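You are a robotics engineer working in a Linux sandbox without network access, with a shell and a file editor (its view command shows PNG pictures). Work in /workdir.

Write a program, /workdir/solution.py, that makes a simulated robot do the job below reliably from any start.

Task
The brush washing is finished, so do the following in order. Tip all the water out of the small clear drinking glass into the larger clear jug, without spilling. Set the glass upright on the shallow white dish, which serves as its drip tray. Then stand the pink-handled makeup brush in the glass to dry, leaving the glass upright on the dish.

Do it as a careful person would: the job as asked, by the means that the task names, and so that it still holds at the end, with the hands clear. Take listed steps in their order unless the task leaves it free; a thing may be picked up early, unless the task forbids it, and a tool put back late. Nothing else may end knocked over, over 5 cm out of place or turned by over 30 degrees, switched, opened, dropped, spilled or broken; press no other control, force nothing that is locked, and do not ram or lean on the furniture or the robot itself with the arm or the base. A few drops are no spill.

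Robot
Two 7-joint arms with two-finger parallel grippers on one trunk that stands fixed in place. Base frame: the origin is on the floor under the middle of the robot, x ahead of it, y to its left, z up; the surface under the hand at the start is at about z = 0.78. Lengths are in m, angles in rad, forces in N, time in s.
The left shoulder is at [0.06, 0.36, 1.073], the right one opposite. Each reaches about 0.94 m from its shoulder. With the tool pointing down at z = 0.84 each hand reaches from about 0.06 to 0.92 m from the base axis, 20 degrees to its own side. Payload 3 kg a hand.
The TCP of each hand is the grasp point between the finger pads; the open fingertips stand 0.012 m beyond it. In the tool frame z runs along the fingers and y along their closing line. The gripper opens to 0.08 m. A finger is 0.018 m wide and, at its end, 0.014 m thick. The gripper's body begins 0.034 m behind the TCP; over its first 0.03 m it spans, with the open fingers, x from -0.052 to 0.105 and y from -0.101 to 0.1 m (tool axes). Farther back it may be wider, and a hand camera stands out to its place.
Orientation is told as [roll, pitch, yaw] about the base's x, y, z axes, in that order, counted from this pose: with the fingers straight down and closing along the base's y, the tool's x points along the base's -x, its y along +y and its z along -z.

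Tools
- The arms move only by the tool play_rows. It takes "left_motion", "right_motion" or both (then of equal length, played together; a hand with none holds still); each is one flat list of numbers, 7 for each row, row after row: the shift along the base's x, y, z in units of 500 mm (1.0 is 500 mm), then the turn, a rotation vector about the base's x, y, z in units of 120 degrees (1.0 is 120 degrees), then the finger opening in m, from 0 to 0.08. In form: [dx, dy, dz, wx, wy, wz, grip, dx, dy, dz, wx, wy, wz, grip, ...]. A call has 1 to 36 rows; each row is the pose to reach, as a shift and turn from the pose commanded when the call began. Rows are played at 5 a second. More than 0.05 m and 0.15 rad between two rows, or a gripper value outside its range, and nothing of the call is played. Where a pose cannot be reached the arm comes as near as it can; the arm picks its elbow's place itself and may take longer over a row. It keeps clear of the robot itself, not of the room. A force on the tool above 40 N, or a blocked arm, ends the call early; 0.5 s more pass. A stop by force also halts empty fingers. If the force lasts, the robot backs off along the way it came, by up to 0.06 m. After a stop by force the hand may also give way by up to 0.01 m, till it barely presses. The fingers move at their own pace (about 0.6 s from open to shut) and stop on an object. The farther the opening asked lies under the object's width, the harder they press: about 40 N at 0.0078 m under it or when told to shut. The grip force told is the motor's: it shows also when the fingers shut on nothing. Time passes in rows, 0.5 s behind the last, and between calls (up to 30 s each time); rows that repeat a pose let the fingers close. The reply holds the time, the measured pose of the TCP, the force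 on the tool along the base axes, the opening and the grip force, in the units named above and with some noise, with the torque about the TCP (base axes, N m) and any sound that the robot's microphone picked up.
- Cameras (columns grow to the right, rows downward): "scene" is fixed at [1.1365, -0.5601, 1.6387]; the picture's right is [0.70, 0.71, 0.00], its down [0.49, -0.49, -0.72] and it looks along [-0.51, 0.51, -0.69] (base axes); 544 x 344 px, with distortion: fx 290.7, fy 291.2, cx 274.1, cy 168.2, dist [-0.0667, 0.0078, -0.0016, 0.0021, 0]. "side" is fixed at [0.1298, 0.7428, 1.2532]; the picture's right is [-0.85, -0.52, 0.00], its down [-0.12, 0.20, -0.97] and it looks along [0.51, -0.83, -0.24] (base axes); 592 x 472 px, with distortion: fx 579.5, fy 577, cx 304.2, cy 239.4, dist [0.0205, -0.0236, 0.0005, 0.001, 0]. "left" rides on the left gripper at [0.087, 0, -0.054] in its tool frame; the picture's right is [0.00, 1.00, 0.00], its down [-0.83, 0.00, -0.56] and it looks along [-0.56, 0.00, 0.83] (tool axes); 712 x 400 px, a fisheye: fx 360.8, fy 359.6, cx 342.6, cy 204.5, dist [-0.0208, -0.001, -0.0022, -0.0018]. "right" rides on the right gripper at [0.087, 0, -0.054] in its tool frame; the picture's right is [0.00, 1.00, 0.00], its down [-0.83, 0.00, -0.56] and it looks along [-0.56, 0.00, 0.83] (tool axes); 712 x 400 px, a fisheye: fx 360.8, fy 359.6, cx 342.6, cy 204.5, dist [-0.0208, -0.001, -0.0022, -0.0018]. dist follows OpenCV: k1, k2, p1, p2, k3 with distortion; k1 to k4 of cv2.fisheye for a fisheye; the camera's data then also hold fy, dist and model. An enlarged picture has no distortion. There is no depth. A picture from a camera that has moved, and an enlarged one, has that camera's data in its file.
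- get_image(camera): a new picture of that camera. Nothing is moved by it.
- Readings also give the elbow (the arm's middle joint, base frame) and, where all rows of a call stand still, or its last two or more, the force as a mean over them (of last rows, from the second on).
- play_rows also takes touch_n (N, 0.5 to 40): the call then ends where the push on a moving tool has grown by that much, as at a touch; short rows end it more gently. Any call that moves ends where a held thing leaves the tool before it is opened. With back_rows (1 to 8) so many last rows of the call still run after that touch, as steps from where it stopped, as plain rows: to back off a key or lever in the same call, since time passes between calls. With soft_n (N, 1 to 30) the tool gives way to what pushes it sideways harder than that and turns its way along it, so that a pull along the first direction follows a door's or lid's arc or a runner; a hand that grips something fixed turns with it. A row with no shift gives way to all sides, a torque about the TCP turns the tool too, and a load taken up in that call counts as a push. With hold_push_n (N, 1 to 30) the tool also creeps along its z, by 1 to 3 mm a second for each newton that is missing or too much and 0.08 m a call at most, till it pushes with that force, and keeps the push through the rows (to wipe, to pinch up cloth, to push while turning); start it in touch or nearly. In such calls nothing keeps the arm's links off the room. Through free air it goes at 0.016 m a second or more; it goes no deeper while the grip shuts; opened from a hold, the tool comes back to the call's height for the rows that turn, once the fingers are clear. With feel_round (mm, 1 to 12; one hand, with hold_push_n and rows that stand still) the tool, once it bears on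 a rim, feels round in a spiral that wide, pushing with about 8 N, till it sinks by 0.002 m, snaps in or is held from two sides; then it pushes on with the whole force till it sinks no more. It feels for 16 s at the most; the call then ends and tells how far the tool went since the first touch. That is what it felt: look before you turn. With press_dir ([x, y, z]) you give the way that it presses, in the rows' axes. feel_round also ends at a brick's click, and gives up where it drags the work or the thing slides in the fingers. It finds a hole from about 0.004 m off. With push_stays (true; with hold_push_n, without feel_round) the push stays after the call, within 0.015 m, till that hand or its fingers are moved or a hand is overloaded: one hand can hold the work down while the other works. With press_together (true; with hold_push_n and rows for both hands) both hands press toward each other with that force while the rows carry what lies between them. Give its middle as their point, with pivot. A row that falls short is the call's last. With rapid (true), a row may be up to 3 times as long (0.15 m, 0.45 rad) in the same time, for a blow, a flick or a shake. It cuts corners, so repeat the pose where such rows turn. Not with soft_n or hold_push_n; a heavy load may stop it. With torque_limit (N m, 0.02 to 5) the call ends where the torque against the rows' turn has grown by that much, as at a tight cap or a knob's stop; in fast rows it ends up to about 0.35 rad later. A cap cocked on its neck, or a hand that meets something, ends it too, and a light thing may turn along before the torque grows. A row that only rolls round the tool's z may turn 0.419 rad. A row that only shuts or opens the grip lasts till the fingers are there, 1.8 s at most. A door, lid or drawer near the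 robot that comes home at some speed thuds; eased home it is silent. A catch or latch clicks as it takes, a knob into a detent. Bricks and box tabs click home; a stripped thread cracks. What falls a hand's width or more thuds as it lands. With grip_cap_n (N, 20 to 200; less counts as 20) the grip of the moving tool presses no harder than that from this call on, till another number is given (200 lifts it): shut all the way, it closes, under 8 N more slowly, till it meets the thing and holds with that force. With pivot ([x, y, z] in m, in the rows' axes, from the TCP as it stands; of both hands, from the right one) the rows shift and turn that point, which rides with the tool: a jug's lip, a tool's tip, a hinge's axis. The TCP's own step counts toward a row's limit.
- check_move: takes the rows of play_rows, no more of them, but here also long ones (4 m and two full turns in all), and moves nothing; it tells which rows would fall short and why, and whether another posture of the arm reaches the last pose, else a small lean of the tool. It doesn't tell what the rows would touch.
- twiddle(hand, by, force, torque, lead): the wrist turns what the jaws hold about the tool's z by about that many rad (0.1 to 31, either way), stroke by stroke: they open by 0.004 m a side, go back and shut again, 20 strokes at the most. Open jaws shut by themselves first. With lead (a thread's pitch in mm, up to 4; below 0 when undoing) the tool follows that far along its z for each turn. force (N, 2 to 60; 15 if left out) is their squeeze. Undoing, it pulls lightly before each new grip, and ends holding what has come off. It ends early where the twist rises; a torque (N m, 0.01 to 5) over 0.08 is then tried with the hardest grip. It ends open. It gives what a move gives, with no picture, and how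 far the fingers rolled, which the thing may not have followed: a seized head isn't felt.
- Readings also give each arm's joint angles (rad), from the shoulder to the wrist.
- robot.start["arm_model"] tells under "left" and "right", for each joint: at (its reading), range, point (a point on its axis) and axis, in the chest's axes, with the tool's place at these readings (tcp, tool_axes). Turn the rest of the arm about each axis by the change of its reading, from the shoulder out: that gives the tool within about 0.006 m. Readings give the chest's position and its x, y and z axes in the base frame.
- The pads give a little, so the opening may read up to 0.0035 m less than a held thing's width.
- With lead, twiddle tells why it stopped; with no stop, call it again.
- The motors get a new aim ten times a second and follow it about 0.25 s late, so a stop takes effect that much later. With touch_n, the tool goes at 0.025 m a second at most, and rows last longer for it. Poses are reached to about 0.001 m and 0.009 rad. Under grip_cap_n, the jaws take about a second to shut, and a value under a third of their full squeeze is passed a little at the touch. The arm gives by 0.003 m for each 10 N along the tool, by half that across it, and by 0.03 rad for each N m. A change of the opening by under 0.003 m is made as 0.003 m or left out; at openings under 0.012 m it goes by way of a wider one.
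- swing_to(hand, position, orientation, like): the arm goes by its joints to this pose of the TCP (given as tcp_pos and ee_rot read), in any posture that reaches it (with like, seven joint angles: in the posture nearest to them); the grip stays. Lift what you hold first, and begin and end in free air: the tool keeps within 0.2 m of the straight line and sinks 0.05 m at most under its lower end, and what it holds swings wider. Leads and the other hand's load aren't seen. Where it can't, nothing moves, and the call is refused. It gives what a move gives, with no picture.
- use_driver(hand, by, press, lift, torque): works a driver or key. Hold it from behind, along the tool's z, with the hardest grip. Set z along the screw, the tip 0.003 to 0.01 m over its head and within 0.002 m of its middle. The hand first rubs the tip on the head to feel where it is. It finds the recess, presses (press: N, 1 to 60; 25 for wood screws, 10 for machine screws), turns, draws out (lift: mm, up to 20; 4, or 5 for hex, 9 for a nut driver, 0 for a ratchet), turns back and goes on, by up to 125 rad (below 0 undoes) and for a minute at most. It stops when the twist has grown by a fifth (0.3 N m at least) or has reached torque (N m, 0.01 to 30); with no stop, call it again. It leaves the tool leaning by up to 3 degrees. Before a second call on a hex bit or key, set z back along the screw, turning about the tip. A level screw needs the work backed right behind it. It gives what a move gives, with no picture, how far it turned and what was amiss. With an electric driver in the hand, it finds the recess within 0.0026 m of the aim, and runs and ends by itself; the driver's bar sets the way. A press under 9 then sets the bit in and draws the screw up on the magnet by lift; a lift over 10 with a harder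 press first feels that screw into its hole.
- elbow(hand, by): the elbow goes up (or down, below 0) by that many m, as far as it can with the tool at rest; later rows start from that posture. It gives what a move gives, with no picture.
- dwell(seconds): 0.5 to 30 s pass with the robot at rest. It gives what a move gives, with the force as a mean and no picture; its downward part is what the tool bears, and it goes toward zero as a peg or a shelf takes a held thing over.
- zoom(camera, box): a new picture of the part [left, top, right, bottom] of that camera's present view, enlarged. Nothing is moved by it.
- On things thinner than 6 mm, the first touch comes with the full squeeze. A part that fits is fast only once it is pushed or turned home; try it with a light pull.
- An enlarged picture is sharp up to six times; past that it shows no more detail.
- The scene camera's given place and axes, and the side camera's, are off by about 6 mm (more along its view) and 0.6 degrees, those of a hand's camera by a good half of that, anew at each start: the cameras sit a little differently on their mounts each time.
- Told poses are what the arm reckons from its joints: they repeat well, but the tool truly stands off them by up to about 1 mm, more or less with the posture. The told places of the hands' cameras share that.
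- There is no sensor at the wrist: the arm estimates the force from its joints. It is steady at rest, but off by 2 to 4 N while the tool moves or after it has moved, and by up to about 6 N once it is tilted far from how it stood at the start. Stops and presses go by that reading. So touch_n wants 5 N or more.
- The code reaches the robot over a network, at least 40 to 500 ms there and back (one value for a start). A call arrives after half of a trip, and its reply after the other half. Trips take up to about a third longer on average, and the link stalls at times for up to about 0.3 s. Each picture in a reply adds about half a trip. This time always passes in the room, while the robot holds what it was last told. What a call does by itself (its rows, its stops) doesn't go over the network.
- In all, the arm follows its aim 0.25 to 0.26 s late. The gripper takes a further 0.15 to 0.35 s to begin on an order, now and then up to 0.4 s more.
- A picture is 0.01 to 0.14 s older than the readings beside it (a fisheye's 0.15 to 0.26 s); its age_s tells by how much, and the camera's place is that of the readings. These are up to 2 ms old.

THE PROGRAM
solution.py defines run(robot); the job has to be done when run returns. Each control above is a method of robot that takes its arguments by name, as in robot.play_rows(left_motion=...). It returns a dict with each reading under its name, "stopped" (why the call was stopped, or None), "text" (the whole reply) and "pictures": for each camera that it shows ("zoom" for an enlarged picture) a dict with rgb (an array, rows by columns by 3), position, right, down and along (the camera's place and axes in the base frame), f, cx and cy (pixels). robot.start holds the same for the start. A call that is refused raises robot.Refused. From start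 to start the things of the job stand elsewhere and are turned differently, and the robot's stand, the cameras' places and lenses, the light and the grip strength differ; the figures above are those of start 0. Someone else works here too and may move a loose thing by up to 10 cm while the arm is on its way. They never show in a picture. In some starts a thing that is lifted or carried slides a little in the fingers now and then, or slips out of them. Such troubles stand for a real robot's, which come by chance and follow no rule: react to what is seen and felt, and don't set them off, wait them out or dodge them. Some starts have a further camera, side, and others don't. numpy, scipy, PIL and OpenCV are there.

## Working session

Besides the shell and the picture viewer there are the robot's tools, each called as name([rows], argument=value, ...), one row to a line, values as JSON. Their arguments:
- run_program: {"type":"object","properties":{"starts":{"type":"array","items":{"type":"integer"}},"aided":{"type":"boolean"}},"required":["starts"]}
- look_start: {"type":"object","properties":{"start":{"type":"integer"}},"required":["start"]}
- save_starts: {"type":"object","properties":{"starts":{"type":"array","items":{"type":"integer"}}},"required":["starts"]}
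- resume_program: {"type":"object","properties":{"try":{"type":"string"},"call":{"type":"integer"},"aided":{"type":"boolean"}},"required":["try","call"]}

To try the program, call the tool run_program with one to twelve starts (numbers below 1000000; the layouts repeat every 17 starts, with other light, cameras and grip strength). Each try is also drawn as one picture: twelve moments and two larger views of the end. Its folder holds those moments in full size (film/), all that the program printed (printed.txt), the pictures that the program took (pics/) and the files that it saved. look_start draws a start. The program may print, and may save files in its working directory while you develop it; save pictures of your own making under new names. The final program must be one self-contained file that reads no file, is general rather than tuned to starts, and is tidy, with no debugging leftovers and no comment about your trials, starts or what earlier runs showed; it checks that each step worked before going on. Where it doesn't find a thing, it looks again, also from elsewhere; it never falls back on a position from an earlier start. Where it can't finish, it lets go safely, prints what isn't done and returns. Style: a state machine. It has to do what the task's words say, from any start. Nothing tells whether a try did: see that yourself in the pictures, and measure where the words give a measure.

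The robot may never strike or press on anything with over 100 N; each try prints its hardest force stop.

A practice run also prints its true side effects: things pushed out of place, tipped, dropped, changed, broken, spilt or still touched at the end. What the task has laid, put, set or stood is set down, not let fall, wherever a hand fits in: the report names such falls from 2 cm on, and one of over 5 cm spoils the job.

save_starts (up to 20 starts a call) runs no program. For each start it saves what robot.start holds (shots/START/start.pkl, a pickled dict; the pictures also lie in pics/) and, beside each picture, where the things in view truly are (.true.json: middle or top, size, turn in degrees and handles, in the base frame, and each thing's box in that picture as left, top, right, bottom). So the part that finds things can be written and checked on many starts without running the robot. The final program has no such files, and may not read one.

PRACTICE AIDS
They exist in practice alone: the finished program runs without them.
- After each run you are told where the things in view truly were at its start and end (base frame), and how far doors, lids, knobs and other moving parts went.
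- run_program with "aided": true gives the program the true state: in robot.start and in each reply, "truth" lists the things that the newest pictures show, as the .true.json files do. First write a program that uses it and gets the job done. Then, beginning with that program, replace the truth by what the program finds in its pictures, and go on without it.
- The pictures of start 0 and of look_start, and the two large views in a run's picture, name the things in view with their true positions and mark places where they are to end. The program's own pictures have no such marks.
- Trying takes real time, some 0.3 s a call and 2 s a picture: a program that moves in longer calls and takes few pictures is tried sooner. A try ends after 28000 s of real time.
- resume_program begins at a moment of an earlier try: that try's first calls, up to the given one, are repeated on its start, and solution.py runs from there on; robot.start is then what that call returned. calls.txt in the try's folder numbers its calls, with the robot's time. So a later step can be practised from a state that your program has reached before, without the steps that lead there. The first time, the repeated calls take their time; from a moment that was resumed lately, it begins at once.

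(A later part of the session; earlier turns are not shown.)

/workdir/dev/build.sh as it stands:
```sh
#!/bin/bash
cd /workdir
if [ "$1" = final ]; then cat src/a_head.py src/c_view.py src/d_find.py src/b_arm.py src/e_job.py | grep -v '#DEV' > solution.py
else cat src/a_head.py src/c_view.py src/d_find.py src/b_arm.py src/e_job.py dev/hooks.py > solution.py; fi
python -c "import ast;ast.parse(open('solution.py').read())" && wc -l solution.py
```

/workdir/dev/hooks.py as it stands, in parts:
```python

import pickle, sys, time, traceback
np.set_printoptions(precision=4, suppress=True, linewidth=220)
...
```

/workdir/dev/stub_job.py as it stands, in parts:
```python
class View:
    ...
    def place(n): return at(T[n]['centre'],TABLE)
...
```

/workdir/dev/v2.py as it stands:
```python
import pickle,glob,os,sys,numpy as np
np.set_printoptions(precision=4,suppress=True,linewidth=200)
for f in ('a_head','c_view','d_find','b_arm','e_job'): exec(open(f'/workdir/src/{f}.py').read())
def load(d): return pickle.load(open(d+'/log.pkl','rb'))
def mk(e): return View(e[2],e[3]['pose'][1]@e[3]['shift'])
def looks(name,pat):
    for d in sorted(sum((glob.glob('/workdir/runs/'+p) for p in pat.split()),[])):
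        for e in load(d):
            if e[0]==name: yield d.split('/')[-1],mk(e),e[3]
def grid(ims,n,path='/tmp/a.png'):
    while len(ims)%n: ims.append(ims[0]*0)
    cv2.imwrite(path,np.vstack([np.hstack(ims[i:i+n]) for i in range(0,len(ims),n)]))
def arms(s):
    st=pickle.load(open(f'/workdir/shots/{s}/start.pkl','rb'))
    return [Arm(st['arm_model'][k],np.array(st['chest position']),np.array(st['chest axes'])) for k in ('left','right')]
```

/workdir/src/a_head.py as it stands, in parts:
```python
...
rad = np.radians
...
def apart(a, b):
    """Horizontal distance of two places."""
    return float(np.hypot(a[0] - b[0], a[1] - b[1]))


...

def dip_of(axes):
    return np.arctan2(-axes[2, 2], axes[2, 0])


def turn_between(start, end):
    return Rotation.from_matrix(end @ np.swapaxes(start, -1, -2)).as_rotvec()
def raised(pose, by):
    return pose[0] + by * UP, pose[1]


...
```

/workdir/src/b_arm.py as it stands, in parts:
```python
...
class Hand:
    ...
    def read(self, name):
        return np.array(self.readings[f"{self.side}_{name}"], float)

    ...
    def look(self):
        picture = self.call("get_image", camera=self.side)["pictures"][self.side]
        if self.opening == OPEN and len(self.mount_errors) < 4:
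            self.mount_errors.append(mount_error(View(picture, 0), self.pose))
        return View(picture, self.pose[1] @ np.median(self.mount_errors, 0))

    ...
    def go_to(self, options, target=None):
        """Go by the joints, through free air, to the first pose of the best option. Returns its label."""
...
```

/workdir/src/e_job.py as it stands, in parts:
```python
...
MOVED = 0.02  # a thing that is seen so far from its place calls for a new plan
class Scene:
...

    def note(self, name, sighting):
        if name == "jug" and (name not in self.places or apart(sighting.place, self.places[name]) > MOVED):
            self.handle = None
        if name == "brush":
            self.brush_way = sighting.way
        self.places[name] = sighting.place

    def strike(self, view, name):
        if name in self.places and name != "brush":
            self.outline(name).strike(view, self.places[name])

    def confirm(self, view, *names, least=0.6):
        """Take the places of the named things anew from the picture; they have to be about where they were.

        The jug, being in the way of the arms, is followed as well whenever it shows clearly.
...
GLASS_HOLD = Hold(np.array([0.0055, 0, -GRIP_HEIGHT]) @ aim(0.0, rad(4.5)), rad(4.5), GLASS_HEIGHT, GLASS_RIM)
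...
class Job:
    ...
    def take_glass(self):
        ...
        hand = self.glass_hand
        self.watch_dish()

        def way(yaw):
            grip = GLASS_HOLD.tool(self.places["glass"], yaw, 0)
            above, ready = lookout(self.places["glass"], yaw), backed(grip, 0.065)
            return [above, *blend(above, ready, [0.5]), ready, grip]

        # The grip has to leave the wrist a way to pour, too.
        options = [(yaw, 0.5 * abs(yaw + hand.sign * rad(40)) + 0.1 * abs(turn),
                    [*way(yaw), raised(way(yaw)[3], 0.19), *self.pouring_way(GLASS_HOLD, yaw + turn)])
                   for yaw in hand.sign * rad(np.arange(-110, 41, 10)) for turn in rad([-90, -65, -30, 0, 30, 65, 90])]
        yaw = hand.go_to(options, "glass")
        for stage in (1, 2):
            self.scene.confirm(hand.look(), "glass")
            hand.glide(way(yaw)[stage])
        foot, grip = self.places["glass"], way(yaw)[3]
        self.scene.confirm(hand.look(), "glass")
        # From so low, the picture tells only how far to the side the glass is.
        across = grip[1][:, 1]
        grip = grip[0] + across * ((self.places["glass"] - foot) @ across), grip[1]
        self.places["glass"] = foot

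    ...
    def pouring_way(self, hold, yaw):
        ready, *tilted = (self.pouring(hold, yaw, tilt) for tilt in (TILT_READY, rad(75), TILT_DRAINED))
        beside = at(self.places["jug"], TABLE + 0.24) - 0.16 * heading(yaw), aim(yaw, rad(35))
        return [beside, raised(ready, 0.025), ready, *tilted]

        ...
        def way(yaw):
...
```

View /tmp/a.png

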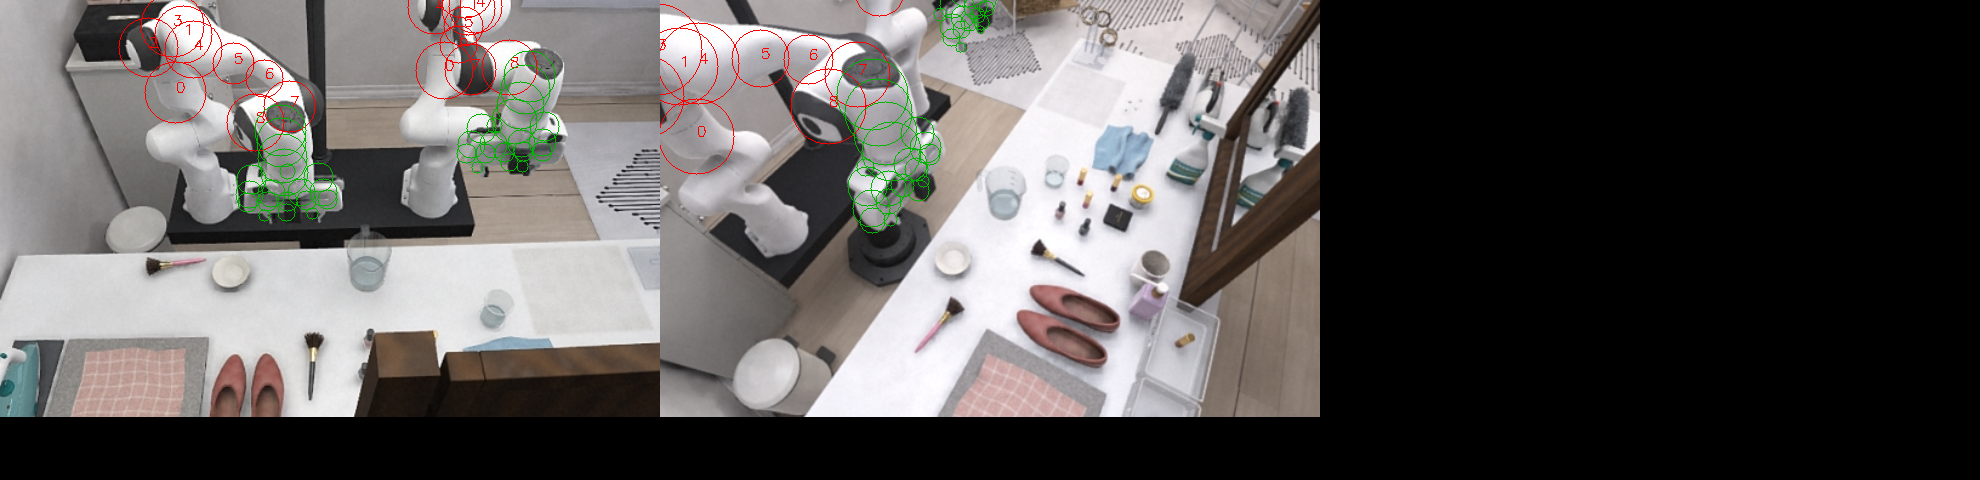

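```bash
cd /workdir; export OMP_NUM_THREADS=1 OPENBLAS_NUM_THREADS=1; (python dev/mc.py 0 0 "range(9)" > /tmp/m1.txt &  python dev/mc.py 0 0 "range(9,17)" > /tmp/m2.txt; wait); cat /tmp/m1.txt /tmp/m2.txt; grep -v '^   find' runs/021_start16/dbg.txt | cut -c1-200 | grep -A22 set_glass_R1
```

```text
0 True t95 take_gl:-40 c0.4 r70 s0.39 4.2s | pour:-105 c0.1 r70 s0.43 0.2s | set_gla:-10 c0.4 r49 s0.75 0.5s | take_br:100 c0.1 r122 s0.77 0.4s | stand_b:0 c0.3 r67 s0.34 0.6s
1 True t99 take_gl:-40 c0.5 r70 s0.41 2.8s | pour:-105 c0.1 r70 s0.41 0.2s | set_gla:-10 c0.5 r49 s0.69 0.4s | take_br:90 c3.8 r-1 s0.03 0.3s | stand_b:49 c0.5 r124 s0.54 0.4s
2 True t97 take_gl:-50 c0.5 r70 s0.31 3.3s | pour:-115 c0.1 r70 s0.35 0.2s | set_gla:-10 c0.5 r49 s0.76 0.4s | take_br:90 c2.2 r2 s0.36 0.4s | stand_b:59 c0.4 r165 s0.49 0.4s
3 True t97 take_gl:-40 c0.5 r69 s0.35 4.0s | pour:-105 c0.1 r70 s0.45 0.2s | set_gla:-10 c0.4 r39 s0.62 0.4s | take_br:100 c0.2 r96 s0.36 0.4s | stand_b:5 c0.4 r53 s0.37 0.6s
4 True t95 take_gl:-40 c0.5 r70 s0.36 4.4s | pour:-130 c0.2 r70 s0.37 0.2s | set_gla:-10 c0.5 r49 s0.79 0.4s | take_br:100 c0.1 r160 s0.81 0.4s | stand_b:-3 c0.3 r60 s0.35 0.5s
5 True t99 take_gl:-30 c0.5 r70 s0.35 3.8s | pour:-120 c0.2 r70 s0.35 0.1s | set_gla:-10 c1.1 r23 s0.67 0.4s | take_br:90 c1.9 r3 s0.85 0.4s | stand_b:62 c0.3 r99 s0.57 0.5s
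6 True t95 take_gl:-40 c0.5 r70 s0.38 2.3s | pour:-105 c0.2 r70 s0.39 0.1s | set_gla:-10 c0.5 r49 s0.72 0.4s | take_br:100 c0.1 r107 s0.92 0.4s | stand_b:-2 c0.3 r57 s0.38 0.5s
7 True t98 take_gl:-50 c0.5 r70 s0.35 2.6s | pour:-105 c0.1 r70 s0.37 0.1s | set_gla:-10 c0.8 r63 s0.58 0.3s | take_br:90 c0.5 r156 s0.63 0.2s | stand_b:41 c0.5 r123 s0.56 0.4s
8 True t97 take_gl:-40 c0.5 r70 s0.35 3.5s | pour:-130 c0.2 r70 s0.37 0.2s | set_gla:0 c2.1 r21 s0.23 0.4s | take_br:100 c0.1 r50 s1.03 0.4s | stand_b:-10 c0.3 r47 s0.45 0.7s
bad 0 of 9
9 True t97 take_gl:-40 c0.4 r70 s0.34 3.5s | pour:-110 c0.1 r70 s0.35 0.1s | set_gla:-40 c0.9 r29 s0.40 0.4s | take_br:100 c1.5 r30 s0.03 0.2s | stand_b:99 c0.9 r70 s0.22 0.2s
10 True t99 take_gl:-40 c0.5 r56 s0.39 4.1s | pour:-100 c0.1 r70 s0.36 0.2s | set_gla:-10 c1.0 r25 s0.53 0.5s | take_br:100 c0.1 r55 s0.72 0.3s | stand_b:47 c0.4 r62 s0.39 0.6s
11 True t101 take_gl:-40 c0.5 r43 s0.35 4.8s | pour:-105 c0.1 r70 s0.35 0.2s | set_gla:-10 c0.5 r49 s0.74 0.5s | take_br:100 c0.4 r50 s0.37 0.4s | stand_b:38 c0.4 r125 s0.37 0.6s
12 True t101 take_gl:-40 c0.4 r70 s0.45 3.4s | pour:-100 c0.1 r70 s0.39 0.2s | set_gla:0 c1.4 r23 s0.67 0.5s | take_br:90 c0.6 r37 s0.35 0.4s | stand_b:59 c0.3 r98 s0.88 0.6s
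13 True t100 take_gl:-40 c0.5 r59 s0.41 3.9s | pour:-125 c0.2 r70 s0.34 0.1s | set_gla:0 c2.0 r4 s0.80 0.4s | take_br:80 c1.7 r17 s0.55 0.3s | stand_b:53 c0.5 r87 s0.50 0.4s
14 True t99 take_gl:-40 c0.6 r62 s0.41 1.4s | pour:-100 c0.2 r62 s0.30 0.1s | set_gla:-10 c0.5 r48 s0.55 0.3s | take_br:80 c2.5 r14 s0.36 0.3s | stand_b:-9 c0.5 r50 s0.50 0.3s
15 True t103 take_gl:-40 c0.4 r70 s0.34 3.4s | pour:-135 c0.2 r70 s0.42 0.1s | set_gla:0 c1.5 r13 s0.72 0.4s | take_br:100 c0.2 r116 s0.38 0.3s | stand_b:62 c0.5 r75 s0.63 0.4s
16 True t99 take_gl:-40 c0.5 r70 s0.41 2.0s | pour:-105 c0.2 r70 s0.41 0.1s | set_gla:-10 c0.6 r49 s0.72 0.3s | take_br:90 c0.4 r57 s0.35 0.3s | stand_b:47 c0.3 r125 s0.56 0.3s
bad 0 of 8
LOOK set_glass_R1 t 73.8 [ 0.615  -0.3506  1.09  ] w 0.08 F [-1.8  0.7 -2.5] q [ 0.155  0.002 -0.148  2.018  0.038  1.112 -1.408]
   plan -10.0 [ 0.854   0.3476  0.0207  1.8665 -1.4216  0.567  -1.304 ] [0.5454 0.0423 0.6981 0.1201] 15
LOOK set_glass_L1 t 81.7 [ 0.5476 -0.1658  1.0403] w 0.0718 F [ 1.   1.1 -2.2] q [ 0.833  0.347  0.047  1.866 -1.426  0.576 -1.304]
   held [ 0.2 -0.1 -0.3] [ 0.2 -0.1  0. ] [-0.2  2.8] err [-1.  -0.8  0.2] tilt 32.2 true 30
LOOK set_glass_L2 t 85.1 [ 0.6488 -0.1811  0.8887] w 0.0718 F [-0.2  0.6 -2.3] q [ 0.908  0.852 -0.086  1.529 -2.154  0.805 -0.586]
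   held [-1.   0.9  4. ] [-1.2  0.9  0.4] [2.2 5. ] err [-2.7  0.1  2.4] tilt 5.8 true 6
LOOK set_glass_R2 t 85.1 [ 0.6149 -0.3507  1.0899] w 0.08 F [-2.2  0.5 -1.7] q [ 0.155  0.002 -0.148  2.019  0.038  1.112 -1.408]
   feel left 0.0003 F [-1.4  1.7 -2.8] 
   feel left 0.0025 F [-2.5  4.6  2.3] 
   fingers 0.08 0.0
LOOK set_glass_R3 t 98.8 [ 0.6148 -0.3506  1.0899] w 0.08 F [-2.5  0.5 -1. ] q [ 0.155  0.002 -0.148  2.018  0.038  1.112 -1.408]
   plan -80.0 [ 0.5092  0.1325 -0.0498  1.8019  0.3008  1.037  -1.0675] [0.1945 0.2055 1.2349 0.3023] 0
   plan 100.0 [ 0.6274  0.4879 -0.6759  1.8321  0.1565  0.9676  1.7297] [0.3606 0.0516 0.3472 0.1849] 16
LOOK take_brush_R1 t 112.1 [ 0.6906 -0.3692  0.9553] w 0.08 F [-0.7  0.6  0.3] q [ 0.614  0.48  -0.658  1.834  0.141  0.963  1.742]
LOOK take_brush_R2 t 115.0 [ 0.6733 -0.4472  0.8728] w 0.048 F [-1.8  2.1  0.8] q [ 0.471  0.585 -0.616  1.927  0.222  0.764  1.592]
   feel left 0.0006 F [-0.2  1.2  0.7] 
   fingers 0.0186 35.2
   plan -80.0 [ 0.4219  0.1323  0.0426  1.8027  0.2863  1.034  -1.0584] [0.009  0.2055 1.2342 0.3023] 0
LOOK stand_brush_L1 t 125.8 [0.6116 0.043  1.1323] w 0.08 F [-0.7  0.1  0.5] q [ 0.403  0.129  0.061  1.808  0.291  1.03  -1.061]
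   plan 37.0 [ 0.4404 -0.1456 -0.148   2.3345  1.9455  0.3197  0.9973] [0.3432 0.0833 0.3927 0.2652] 19
LOOK stand_brush_L2 t 131.4 [0.6115 0.0428 1.1324] w 0.08 F [-0.4  1.1 -0.5] q [ 0.403  0.129  0.061  1.808  0.291  1.03  -1.061]
   held [-1.4  0.   0.7] [-1.6  0.  -0.3] [ 0.4 15.2] 
LOOK stand_brush_L3 t 134.0 [0.6116 0.043  1.1325] w 0.08 F [-0.5  1.1  0.2] q [ 0.403  0.129  0.061  1.808  0.291  1.03  -1.061]
```

```bash
cd /workdir; export OMP_NUM_THREADS=1 OPENBLAS_NUM_THREADS=1; python - <<'E'
s=open('src/e_job.py').read()
old=s[s.index("    def note(self, name, sighting):"):s.index("    def strike(self, view, name):")]
new='''    def note(self, name, sighting):
        """Take the thing's place from the sighting, and forget what hung on a former place."""
        moved = name not in self.places or apart(sighting.place, self.places[name]) > MOVED
        self.places[name] = sighting.place
        if name == "brush":
            self.brush_way = sighting.way
        elif moved and name == "jug":
            self.handle = None
        elif moved and name == "dish" and self.glass_set:
            self.places.pop("glass", None)
        elif moved and name == "glass" and self.glass_set and "dish" in self.places:
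            self.glass_set = apart(sighting.place, self.places["dish"]) < MOVED

'''
s=s.replace(old,new)
old=s[s.index("        # The grip has to leave the wrist a way to pour, too."):s.index('        yaw = hand.go_to(options, "glass")\n        for stage in (1, 2):\n            self.scene.confirm(hand.look(), "glass")')]
new='''        def whole_way(yaw, turn):
            # The grip has to leave the wrist a way to pour, too.
            pouring = [] if self.scene.poured else self.pouring_way(GLASS_HOLD, yaw + turn)
            return [*way(yaw), raised(way(yaw)[3], 0.19), *pouring]

        options = [(yaw, 0.5 * abs(yaw + hand.sign * rad(40)) + 0.1 * abs(turn), whole_way(yaw, turn))
                   for yaw in hand.sign * rad(np.arange(-110, 41, 10)) for turn in rad([-90, -65, -30, 0, 30, 65, 90])]
'''
s=s.replace(old,new)
open('src/e_job.py','w').write(s)
s=open('src/a_head.py').read()
f='''def dip_of(axes):
    return np.arctan2(-axes[2, 2], axes[2, 0])


'''
s=s.replace(f,''); open('src/a_head.py','w').write(s)
h=open('dev/hooks.py').read(); open('dev/hooks.py','w').write(h.replace("import pickle, sys",f+"import pickle, sys",1))
E
grep -n dip_of src/*.py; dev/build.sh; (python dev/mc.py 1 0.04 "range(45)" > /tmp/m1.txt &  python dev/mc.py 2 0.04 "range(45)" > /tmp/m2.txt; wait) ; cat /tmp/m1.txt /tmp/m2.txt | cut -c1-260
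```

```text
1324 solution.py
8 False t69 take_gl:-50 c0.5 r70 s0.37 | pour:-110 c0.1 r70 s0.35 | set_gla:None cinf r-67 s0.02 | !SET_GLASS: the left arm has no free | put_bac:False c0.2 r100 s0.61
      {'jug': [0.619, -0.015], 'dish': [0.743, -0.236], 'glass': [0.619, 0.328], 'brush': [0.612, -0.39]} [-103. -132.] True
13 True t102 take_gl:-40 c0.5 r56 s0.40 | pour:-125 c0.2 r70 s0.33 | set_gla:0 c2.4 r-0 s0.79 | take_br:80 c1.4 r29 s0.36 | stand_b:53 c0.4 r66 s0.50
      {'jug': [0.607, 0.066], 'dish': [0.642, -0.111], 'glass': [0.714, 0.243], 'brush': [0.693, -0.279]} [-30.  75.] True
25 False t69 take_gl:-50 c0.5 r70 s0.38 | pour:-110 c0.1 r70 s0.35 | set_gla:None cinf r-70 s0.04 | !SET_GLASS: the left arm has no free | put_bac:False c0.2 r100 s0.68
      {'jug': [0.62, 0.013], 'dish': [0.745, -0.246], 'glass': [0.643, 0.325], 'brush': [0.586, -0.402]} [-164.  115.] True
27 True t95 take_gl:-70 c0.7 r56 s0.31 | pour:-140 c0.1 r70 s0.39 | set_gla:10 c2.5 r-3 s0.87 | take_br:100 c0.2 r62 s0.33 | stand_b:61 c0.4 r41 s0.46
      {'jug': [0.526, 0.098], 'dish': [0.532, -0.081], 'glass': [0.537, 0.277], 'brush': [0.435, -0.28]} [ 21. -67.] False
42 False t258 take_gl:-40 c0.5 r70 s0.35 | pour:-130 c0.2 r70 s0.37 | set_gla:0 c5.7 r-17 s0.06 | !SET_GLASS: the left hand fell short of its | take_gl:-40 c0.2 r102 s0.40 | set_gla:0 c5.8 r-17 s0.06
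      {'jug': [0.593, 0.007], 'dish': [0.749, -0.224], 'glass': [0.617, 0.268], 'brush': [0.651, -0.369]} [-94. 167.] True
bad 3 of 45
8 True t96 take_gl:-40 c0.5 r70 s0.36 | pour:-125 c0.3 r70 s0.29 | set_gla:10 c3.3 r-3 s0.34 | take_br:90 c0.2 r39 s0.98 | stand_b:43 c0.4 r56 s0.60
      {'jug': [0.603, -0.022], 'dish': [0.725, -0.202], 'glass': [0.676, 0.271], 'brush': [0.653, -0.382]} [147. -95.] True
12 True t95 take_gl:-40 c0.5 r70 s0.31 | pour:-105 c0.2 r70 s0.31 | set_gla:0 c2.5 r0 s0.77 | take_br:100 c0.1 r133 s0.87 | stand_b:41 c0.3 r42 s0.49
      {'jug': [0.724, 0.086], 'dish': [0.712, -0.105], 'glass': [0.63, 0.321], 'brush': [0.759, -0.346]} [   5. -156.] False
25 True t98 take_gl:-40 c0.5 r70 s0.42 | pour:-120 c0.1 r70 s0.36 | set_gla:-10 c6.0 r-15 s0.03 | take_br:100 c0.1 r40 s1.06 | stand_b:-12 c0.3 r43 s0.44
      {'jug': [0.574, -0.025], 'dish': [0.711, -0.264], 'glass': [0.634, 0.283], 'brush': [0.656, -0.381]} [-40. -69.] True
30 True t99 take_gl:-40 c0.4 r58 s0.35 | pour:-130 c0.2 r70 s0.36 | set_gla:10 c2.7 r-3 s0.82 | take_br:100 c0.4 r34 s0.94 | stand_b:44 c0.4 r47 s0.48
      {'jug': [0.576, 0.097], 'dish': [0.689, -0.077], 'glass': [0.721, 0.293], 'brush': [0.707, -0.281]} [100. -68.] True
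bad 0 of 45
```

run_program(starts=[110,102,105,109,112,113,114,115,117,118])

```text
start 110: the program ran to its end; ended at 151 s after 69 calls; force stops 0; side effects: none; picture: runs/023_start110/film.png
truly, at the start (base frame, m): rinse glass middle [0.647, 0.291, 0.828], turned 128.0 degrees; water jug middle [0.596, 0.015, 0.852], turned 91.0 degrees; trinket dish middle [0.721, -0.238, 0.792], turned 179.0 degrees; makeup brush middle [0.64, -0.407, 0.796], turned -59.0 degrees
truly, at the end (base frame, m): rinse glass middle [0.722, -0.239, 0.836], turned 172.0 degrees; water jug middle [0.596, 0.015, 0.852], turned 91.0 degrees; trinket dish middle [0.721, -0.239, 0.792], turned 179.0 degrees; makeup brush middle [0.726, -0.226, 0.871], turned 51.0 degrees; polish cap middle [0.83, 0.02, 0.821], turned 90.0 degrees; makeup brush middle [0.89, -0.13, 0.796], turned 176.0 degrees; nail polish middle [0.83, 0.02, 0.805], turned 90.0 degrees; polish cap middle [0.92, 0.0, 0.821], turned 110.0 degrees; lipstick cap middle [0.89, 0.1, 0.83], turned 90.0 degrees; lipstick cap middle [0.84, 0.18, 0.83], turned 90.0 degrees; red flat shoe middle [0.98, -0.242, 0.813], turned -90.0 degrees; lipstick middle [0.89, 0.1, 0.814], turned 90.0 degrees; red flat shoe middle [0.98, -0.338, 0.813], turned -90.0 degrees; nail polish middle [0.92, 0.0, 0.805], turned 110.0 degrees; lipstick middle [0.84, 0.18, 0.814], turned 90.0 degrees
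truly, parts that move: left table drawer slides from 0 (shut) to 330 (open) mm: 0 at the start, 0 to 0 on the way, 0 at the end; middle table drawer slides from 0 (shut) to 330 (open) mm: 0 at the start, 0 to 0 on the way, 0 at the end; soap pump slides from 0 (shut) to 13 (open) mm: -0 at the start, -0 to -0 on the way, -0 at the end; right table drawer slides from 0 (shut) to 330 (open) mm: 0 at the start, 0 to 0 on the way, 0 at the end; powder compact lid turns from 0 (shut) to 115 (open) degrees: -0 at the start, -0 to -0 on the way, -0 at the end
Done: the water is in the jug, the glass on the dish and the brush in the glass.

start 102: the program ran to its end; ended at 124 s after 67 calls; force stops 0; side effects: none; picture: runs/023_start102/film.png
truly, at the start (base frame, m): rinse glass middle [0.704, 0.265, 0.828], turned 93.0 degrees; water jug middle [0.696, 0.081, 0.852], turned 10.0 degrees; trinket dish middle [0.578, -0.171, 0.792], turned 33.0 degrees; makeup brush middle [0.692, -0.426, 0.796], turned -162.0 degrees
truly, at the end (base frame, m): rinse glass middle [0.579, -0.169, 0.836], turned 125.0 degrees; water jug middle [0.696, 0.081, 0.852], turned 10.0 degrees; trinket dish middle [0.579, -0.169, 0.792], turned 32.0 degrees; makeup brush middle [0.591, -0.164, 0.871], turned 5.0 degrees; polish cap middle [0.83, 0.12, 0.821], turned 90.0 degrees; makeup brush middle [0.89, -0.03, 0.796], turned 176.0 degrees; nail polish middle [0.83, 0.12, 0.805], turned 90.0 degrees
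truly, parts that move: middle table drawer slides from 0 (shut) to 330 (open) mm: 0 at the start, 0 to 0 on the way, 0 at the end; powder compact lid turns from 0 (shut) to 115 (open) degrees: -0 at the start, -0 to -0 on the way, -0 at the end; right table drawer slides from 0 (shut) to 330 (open) mm: 0 at the start, 0 to 0 on the way, 0 at the end; iron heat dial turns from 0 (shut) to 270 (open) degrees: 0 at the start, 0 to 0 on the way, 0 at the end
Done: the water is in the jug, the glass on the dish and the brush in the glass.

start 105: the program ran to its end; ended at 154 s after 68 calls; force stops 0; side effects: none; picture: runs/023_start105/film.png
truly, at the start (base frame, m): rinse glass middle [0.651, 0.284, 0.828], turned -88.0 degrees; water jug middle [0.631, 0.095, 0.852], turned 137.0 degrees; trinket dish middle [0.592, -0.11, 0.792], turned -153.0 degrees; makeup brush middle [0.62, -0.355, 0.796], turned 16.0 degrees
truly, at the end (base frame, m): rinse glass middle [0.592, -0.111, 0.836], turned -48.0 degrees; water jug middle [0.631, 0.095, 0.852], turned 137.0 degrees; trinket dish middle [0.593, -0.111, 0.792], turned -152.0 degrees; makeup brush middle [0.604, -0.112, 0.871], turned 2.0 degrees; polish cap middle [0.83, 0.07, 0.821], turned 90.0 degrees; makeup brush middle [0.89, -0.08, 0.796], turned 176.0 degrees; nail polish middle [0.83, 0.07, 0.805], turned 90.0 degrees; lipstick cap middle [0.84, 0.23, 0.83], turned 90.0 degrees; middle table drawer middle [0.719, 0.049, 0.671], slid to 0.0 (shut 0.0, open 0.33)
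truly, parts that move: middle table drawer slides from 0 (shut) to 330 (open) mm: 0 at the start, 0 to 0 on the way, 0 at the end; left table drawer slides from 0 (shut) to 330 (open) mm: 0 at the start, 0 to 0 on the way, 0 at the end; powder compact lid turns from 0 (shut) to 115 (open) degrees: -0 at the start, -0 to -0 on the way, -0 at the end; right table drawer slides from 0 (shut) to 330 (open) mm: 0 at the start, 0 to 0 on the way, 0 at the end
Done: the water is in the jug, the glass on the dish and the brush in the glass.

start 109: the program ran to its end; ended at 149 s after 72 calls; force stops 0; side effects: none; picture: runs/023_start109/film.png
truly, at the start (base frame, m): rinse glass middle [0.564, 0.322, 0.828], turned 110.0 degrees; water jug middle [0.677, -0.007, 0.852], turned -27.0 degrees; trinket dish middle [0.665, -0.246, 0.792], turned -170.0 degrees; makeup brush middle [0.702, -0.561, 0.796], turned -25.0 degrees
truly, at the end (base frame, m): rinse glass middle [0.666, -0.242, 0.836], turned 132.0 degrees; water jug middle [0.677, -0.007, 0.852], turned -26.0 degrees; trinket dish middle [0.665, -0.242, 0.792], turned -168.0 degrees; makeup brush middle [0.672, -0.231, 0.87], turned 57.0 degrees; polish cap middle [0.83, 0.02, 0.821], turned 90.0 degrees; makeup brush middle [0.89, -0.13, 0.796], turned 176.0 degrees; nail polish middle [0.83, 0.02, 0.805], turned 90.0 degrees; lipstick cap middle [0.89, 0.1, 0.83], turned 90.0 degrees; lipstick cap middle [0.84, 0.18, 0.83], turned 90.0 degrees; polish cap middle [0.92, 0.0, 0.821], turned 110.0 degrees; lipstick middle [0.89, 0.1, 0.814], turned 90.0 degrees; lipstick middle [0.84, 0.18, 0.814], turned 90.0 degrees; red flat shoe middle [0.98, -0.242, 0.813], turned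 -90.0 degrees; red flat shoe middle [0.98, -0.338, 0.813], turned -90.0 degrees; nail polish middle [0.92, 0.0, 0.805], turned 110.0 degrees
truly, parts that move: right table drawer slides from 0 (shut) to 330 (open) mm: 0 at the start, 0 to 0 on the way, 0 at the end; left table drawer slides from 0 (shut) to 330 (open) mm: 0 at the start, 0 to 0 on the way, 0 at the end; middle table drawer slides from 0 (shut) to 330 (open) mm: 0 at the start, 0 to 0 on the way, 0 at the end; powder compact lid turns from 0 (shut) to 115 (open) degrees: -0 at the start, -0 to -0 on the way, -0 at the end; iron heat dial turns from 0 (shut) to 270 (open) degrees: 0 at the start, 0 to 0 on the way, 0 at the end
Done: the water is in the jug, the glass on the dish and the brush in the glass.

start 112: the program ran to its end; ended at 158 s after 69 calls; force stops 0; side effects: none; picture: runs/023_start112/film.png
truly, at the start (base frame, m): rinse glass middle [0.685, 0.296, 0.828], turned 156.0 degrees; water jug middle [0.638, 0.111, 0.852], turned -89.0 degrees; trinket dish middle [0.611, -0.075, 0.792], turned 117.0 degrees; makeup brush middle [0.567, -0.278, 0.796], turned -69.0 degrees
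truly, at the end (base frame, m): rinse glass middle [0.611, -0.076, 0.836], turned -166.0 degrees; water jug middle [0.638, 0.111, 0.852], turned -89.0 degrees; trinket dish middle [0.61, -0.076, 0.792], turned 119.0 degrees; makeup brush middle [0.624, -0.071, 0.87], turned 50.0 degrees; makeup brush middle [0.84, -0.03, 0.796], turned 176.0 degrees; polish cap middle [0.78, 0.12, 0.821], turned 90.0 degrees; nail polish middle [0.78, 0.12, 0.805], turned 90.0 degrees; lipstick cap middle [0.79, 0.28, 0.83], turned 90.0 degrees; lipstick cap middle [0.84, 0.2, 0.83], turned 90.0 degrees; lipstick middle [0.79, 0.28, 0.814], turned 90.0 degrees; polish cap middle [0.87, 0.1, 0.821], turned 110.0 degrees; lipstick middle [0.84, 0.2, 0.814], turned 90.0 degrees; nail polish middle [0.87, 0.1, 0.805], turned 110.0 degrees; middle table drawer middle [0.669, 0.099, 0.671], slid to 0.0 (shut 0.0, open 0.33); red flat shoe middle [0.93, -0.142, 0.813], turned -90.0 degrees
truly, parts that move: middle table drawer slides from 0 (shut) to 330 (open) mm: 0 at the start, 0 to 0 on the way, 0 at the end; powder compact lid turns from 0 (shut) to 115 (open) degrees: -0 at the start, -0 to -0 on the way, -0 at the end; right table drawer slides from 0 (shut) to 330 (open) mm: 0 at the start, 0 to 0 on the way, 0 at the end
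Done: the water is in the jug, the glass on the dish and the brush in the glass.

start 113: the program ran to its end; ended at 185 s after 79 calls; force stops 0; side effects: none; picture: runs/023_start113/film.png
truly, at the start (base frame, m): rinse glass middle [0.757, 0.242, 0.828], turned 143.0 degrees; water jug middle [0.643, 0.064, 0.852], turned 176.0 degrees; trinket dish middle [0.614, -0.178, 0.792], turned -31.0 degrees; makeup brush middle [0.683, -0.367, 0.796], turned 80.0 degrees
truly, at the end (base frame, m): rinse glass middle [0.617, -0.179, 0.836], turned 171.0 degrees; water jug middle [0.643, 0.064, 0.852], turned 176.0 degrees; trinket dish middle [0.617, -0.179, 0.792], turned -32.0 degrees; makeup brush middle [0.621, -0.167, 0.87], turned 62.0 degrees; polish cap middle [0.83, 0.12, 0.821], turned 90.0 degrees; makeup brush middle [0.89, -0.03, 0.796], turned 176.0 degrees; nail polish middle [0.83, 0.12, 0.805], turned 90.0 degrees
truly, parts that move: powder compact lid turns from 0 (shut) to 115 (open) degrees: -0 at the start, -0 to -0 on the way, -0 at the end; middle table drawer slides from 0 (shut) to 330 (open) mm: 0 at the start, 0 to 0 on the way, 0 at the end; right table drawer slides from 0 (shut) to 330 (open) mm: 0 at the start, 0 to 0 on the way, 0 at the end
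Done: the water is in the jug, the glass on the dish and the brush in the glass.

start 114: the program ran to its end; ended at 131 s after 71 calls; force stops 0; side effects: none; picture: runs/023_start114/film.png
truly, at the start (base frame, m): rinse glass middle [0.662, 0.286, 0.828], turned 25.0 degrees; water jug middle [0.696, 0.09, 0.852], turned -179.0 degrees; trinket dish middle [0.74, -0.12, 0.792], turned -168.0 degrees; makeup brush middle [0.744, -0.325, 0.796], turned 82.0 degrees
truly, at the end (base frame, m): rinse glass middle [0.742, -0.119, 0.836], turned 72.0 degrees; water jug middle [0.696, 0.09, 0.852], turned -179.0 degrees; trinket dish middle [0.741, -0.119, 0.792], turned -170.0 degrees; makeup brush middle [0.743, -0.105, 0.871], turned 60.0 degrees; makeup brush middle [0.99, -0.08, 0.796], turned 176.0 degrees; polish cap middle [0.93, 0.07, 0.821], turned 90.0 degrees; lipstick cap middle [0.94, 0.23, 0.83], turned 90.0 degrees; nail polish middle [0.93, 0.07, 0.805], turned 90.0 degrees; lipstick cap middle [0.99, 0.15, 0.83], turned 90.0 degrees; lipstick middle [0.94, 0.23, 0.814], turned 90.0 degrees; polish cap middle [1.02, 0.05, 0.821], turned 110.0 degrees; lipstick middle [0.99, 0.15, 0.814], turned 90.0 degrees; middle table drawer middle [0.819, 0.049, 0.671], slid to 0.0 (shut 0.0, open 0.33); nail polish middle [1.02, 0.05, 0.805], turned 110.0 degrees
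truly, parts that move: middle table drawer slides from 0 (shut) to 330 (open) mm: 0 at the start, 0 to 0 on the way, 0 at the end; left table drawer slides from 0 (shut) to 330 (open) mm: 0 at the start, 0 to 0 on the way, 0 at the end; right table drawer slides from 0 (shut) to 330 (open) mm: 0 at the start, 0 to 0 on the way, 0 at the end
Done: the water is in the jug, the glass on the dish and the brush in the glass.

start 115: the program ran to its end; ended at 203 s after 116 calls; force stops 0; side effects: none; picture: runs/023_start115/film.png
truly, at the start (base frame, m): rinse glass middle [0.741, 0.261, 0.828], turned -5.0 degrees; water jug middle [0.594, 0.079, 0.852], turned -154.0 degrees; trinket dish middle [0.651, -0.114, 0.792], turned 96.0 degrees; makeup brush middle [0.738, -0.273, 0.796], turned 5.0 degrees
truly, at the end (base frame, m): rinse glass middle [0.652, -0.112, 0.836], turned 58.0 degrees; water jug middle [0.594, 0.079, 0.852], turned -154.0 degrees; trinket dish middle [0.651, -0.112, 0.792], turned 93.0 degrees; makeup brush middle [0.659, -0.102, 0.87], turned 59.0 degrees; makeup brush middle [0.89, -0.08, 0.796], turned 176.0 degrees; polish cap middle [0.83, 0.07, 0.821], turned 90.0 degrees; nail polish middle [0.83, 0.07, 0.805], turned 90.0 degrees; lipstick cap middle [0.84, 0.23, 0.83], turned 90.0 degrees; lipstick cap middle [0.89, 0.15, 0.83], turned 90.0 degrees; lipstick middle [0.84, 0.23, 0.814], turned 90.0 degrees; polish cap middle [0.92, 0.05, 0.821], turned 110.0 degrees; middle table drawer middle [0.719, 0.049, 0.671], slid to 0.0 (shut 0.0, open 0.33); lipstick middle [0.89, 0.15, 0.814], turned 90.0 degrees; nail polish middle [0.92, 0.05, 0.805], turned 110.0 degrees; red flat shoe middle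 [0.98, -0.192, 0.813], turned -90.0 degrees
truly, parts that move: right table drawer slides from 0 (shut) to 330 (open) mm: 0 at the start, 0 to 0 on the way, 0 at the end; middle table drawer slides from 0 (shut) to 330 (open) mm: 0 at the start, 0 to 0 on the way, 0 at the end; powder compact lid turns from 0 (shut) to 115 (open) degrees: -0 at the start, -0 to -0 on the way, -0 at the end; soap pump slides from 0 (shut) to 13 (open) mm: -0 at the start, -0 to -0 on the way, -0 at the end
SET_GLASS: the dish is not to be seen
SET_GLASS: the dish is not to be seen
Done: the water is in the jug, the glass on the dish and the brush in the glass.

start 117: the program ran to its end; ended at 138 s after 70 calls; force stops 0; side effects: none; picture: runs/023_start117/film.png
truly, at the start (base frame, m): rinse glass middle [0.622, 0.337, 0.828], turned -123.0 degrees; water jug middle [0.571, 0.152, 0.852], turned 41.0 degrees; trinket dish middle [0.574, -0.042, 0.792], turned 77.0 degrees; makeup brush middle [0.612, -0.381, 0.796], turned 6.0 degrees; lipstick cap middle [0.79, 0.28, 0.83], turned 90.0 degrees
truly, at the end (base frame, m): rinse glass middle [0.579, -0.042, 0.836], turned -69.0 degrees; water jug middle [0.571, 0.152, 0.852], turned 41.0 degrees; trinket dish middle [0.578, -0.042, 0.792], turned 78.0 degrees; makeup brush middle [0.579, -0.028, 0.87], turned 70.0 degrees; makeup brush middle [0.84, -0.03, 0.796], turned 176.0 degrees; polish cap middle [0.78, 0.12, 0.821], turned 90.0 degrees; nail polish middle [0.78, 0.12, 0.805], turned 90.0 degrees; lipstick cap middle [0.79, 0.28, 0.83], turned 90.0 degrees; polish cap middle [0.87, 0.1, 0.821], turned 110.0 degrees; lipstick middle [0.79, 0.28, 0.814], turned 90.0 degrees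; lipstick cap middle [0.84, 0.2, 0.83], turned 90.0 degrees; middle table drawer middle [0.669, 0.099, 0.671], slid to 0.0 (shut 0.0, open 0.33); nail polish middle [0.87, 0.1, 0.805], turned 110.0 degrees; lipstick middle [0.84, 0.2, 0.814], turned 90.0 degrees
truly, parts that move: middle table drawer slides from 0 (shut) to 330 (open) mm: 0 at the start, 0 to 0 on the way, 0 at the end; left table drawer slides from 0 (shut) to 330 (open) mm: 0 at the start, 0 to 0 on the way, 0 at the end; powder compact lid turns from 0 (shut) to 115 (open) degrees: -0 at the start, -0 to -0 on the way, -0 at the end; right table drawer slides from 0 (shut) to 330 (open) mm: 0 at the start, 0 to 0 on the way, 0 at the end
Done: the water is in the jug, the glass on the dish and the brush in the glass.

start 118: the program ran to its end; ended at 157 s after 69 calls; force stops 0; side effects: none; picture: runs/023_start118/film.png
truly, at the start (base frame, m): rinse glass middle [0.735, 0.447, 0.828], turned 145.0 degrees; water jug middle [0.725, 0.047, 0.852], turned 66.0 degrees; trinket dish middle [0.646, -0.181, 0.792], turned 103.0 degrees; makeup brush middle [0.676, -0.448, 0.796], turned 75.0 degrees
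truly, at the end (base frame, m): rinse glass middle [0.647, -0.18, 0.836], turned 176.0 degrees; water jug middle [0.725, 0.047, 0.852], turned 66.0 degrees; trinket dish middle [0.646, -0.181, 0.792], turned 104.0 degrees; makeup brush middle [0.656, -0.173, 0.871], turned 40.0 degrees; polish cap middle [0.88, 0.07, 0.821], turned 90.0 degrees; makeup brush middle [0.94, -0.08, 0.796], turned 176.0 degrees; nail polish middle [0.88, 0.07, 0.805], turned 90.0 degrees
truly, parts that move: left table drawer slides from 0 (shut) to 330 (open) mm: 0 at the start, 0 to 0 on the way, 0 at the end; glass cleaner trigger turns from 0 (shut) to 20 (open) degrees: -0 at the start, -0 to -0 on the way, -0 at the end; powder compact lid turns from 0 (shut) to 115 (open) degrees: -0 at the start, -0 to -0 on the way, -0 at the end; middle table drawer slides from 0 (shut) to 330 (open) mm: 0 at the start, 0 to 0 on the way, 0 at the end; right table drawer slides from 0 (shut) to 330 (open) mm: 0 at the start, 0 to 0 on the way, 0 at the end
Done: the water is in the jug, the glass on the dish and the brush in the glass.
```

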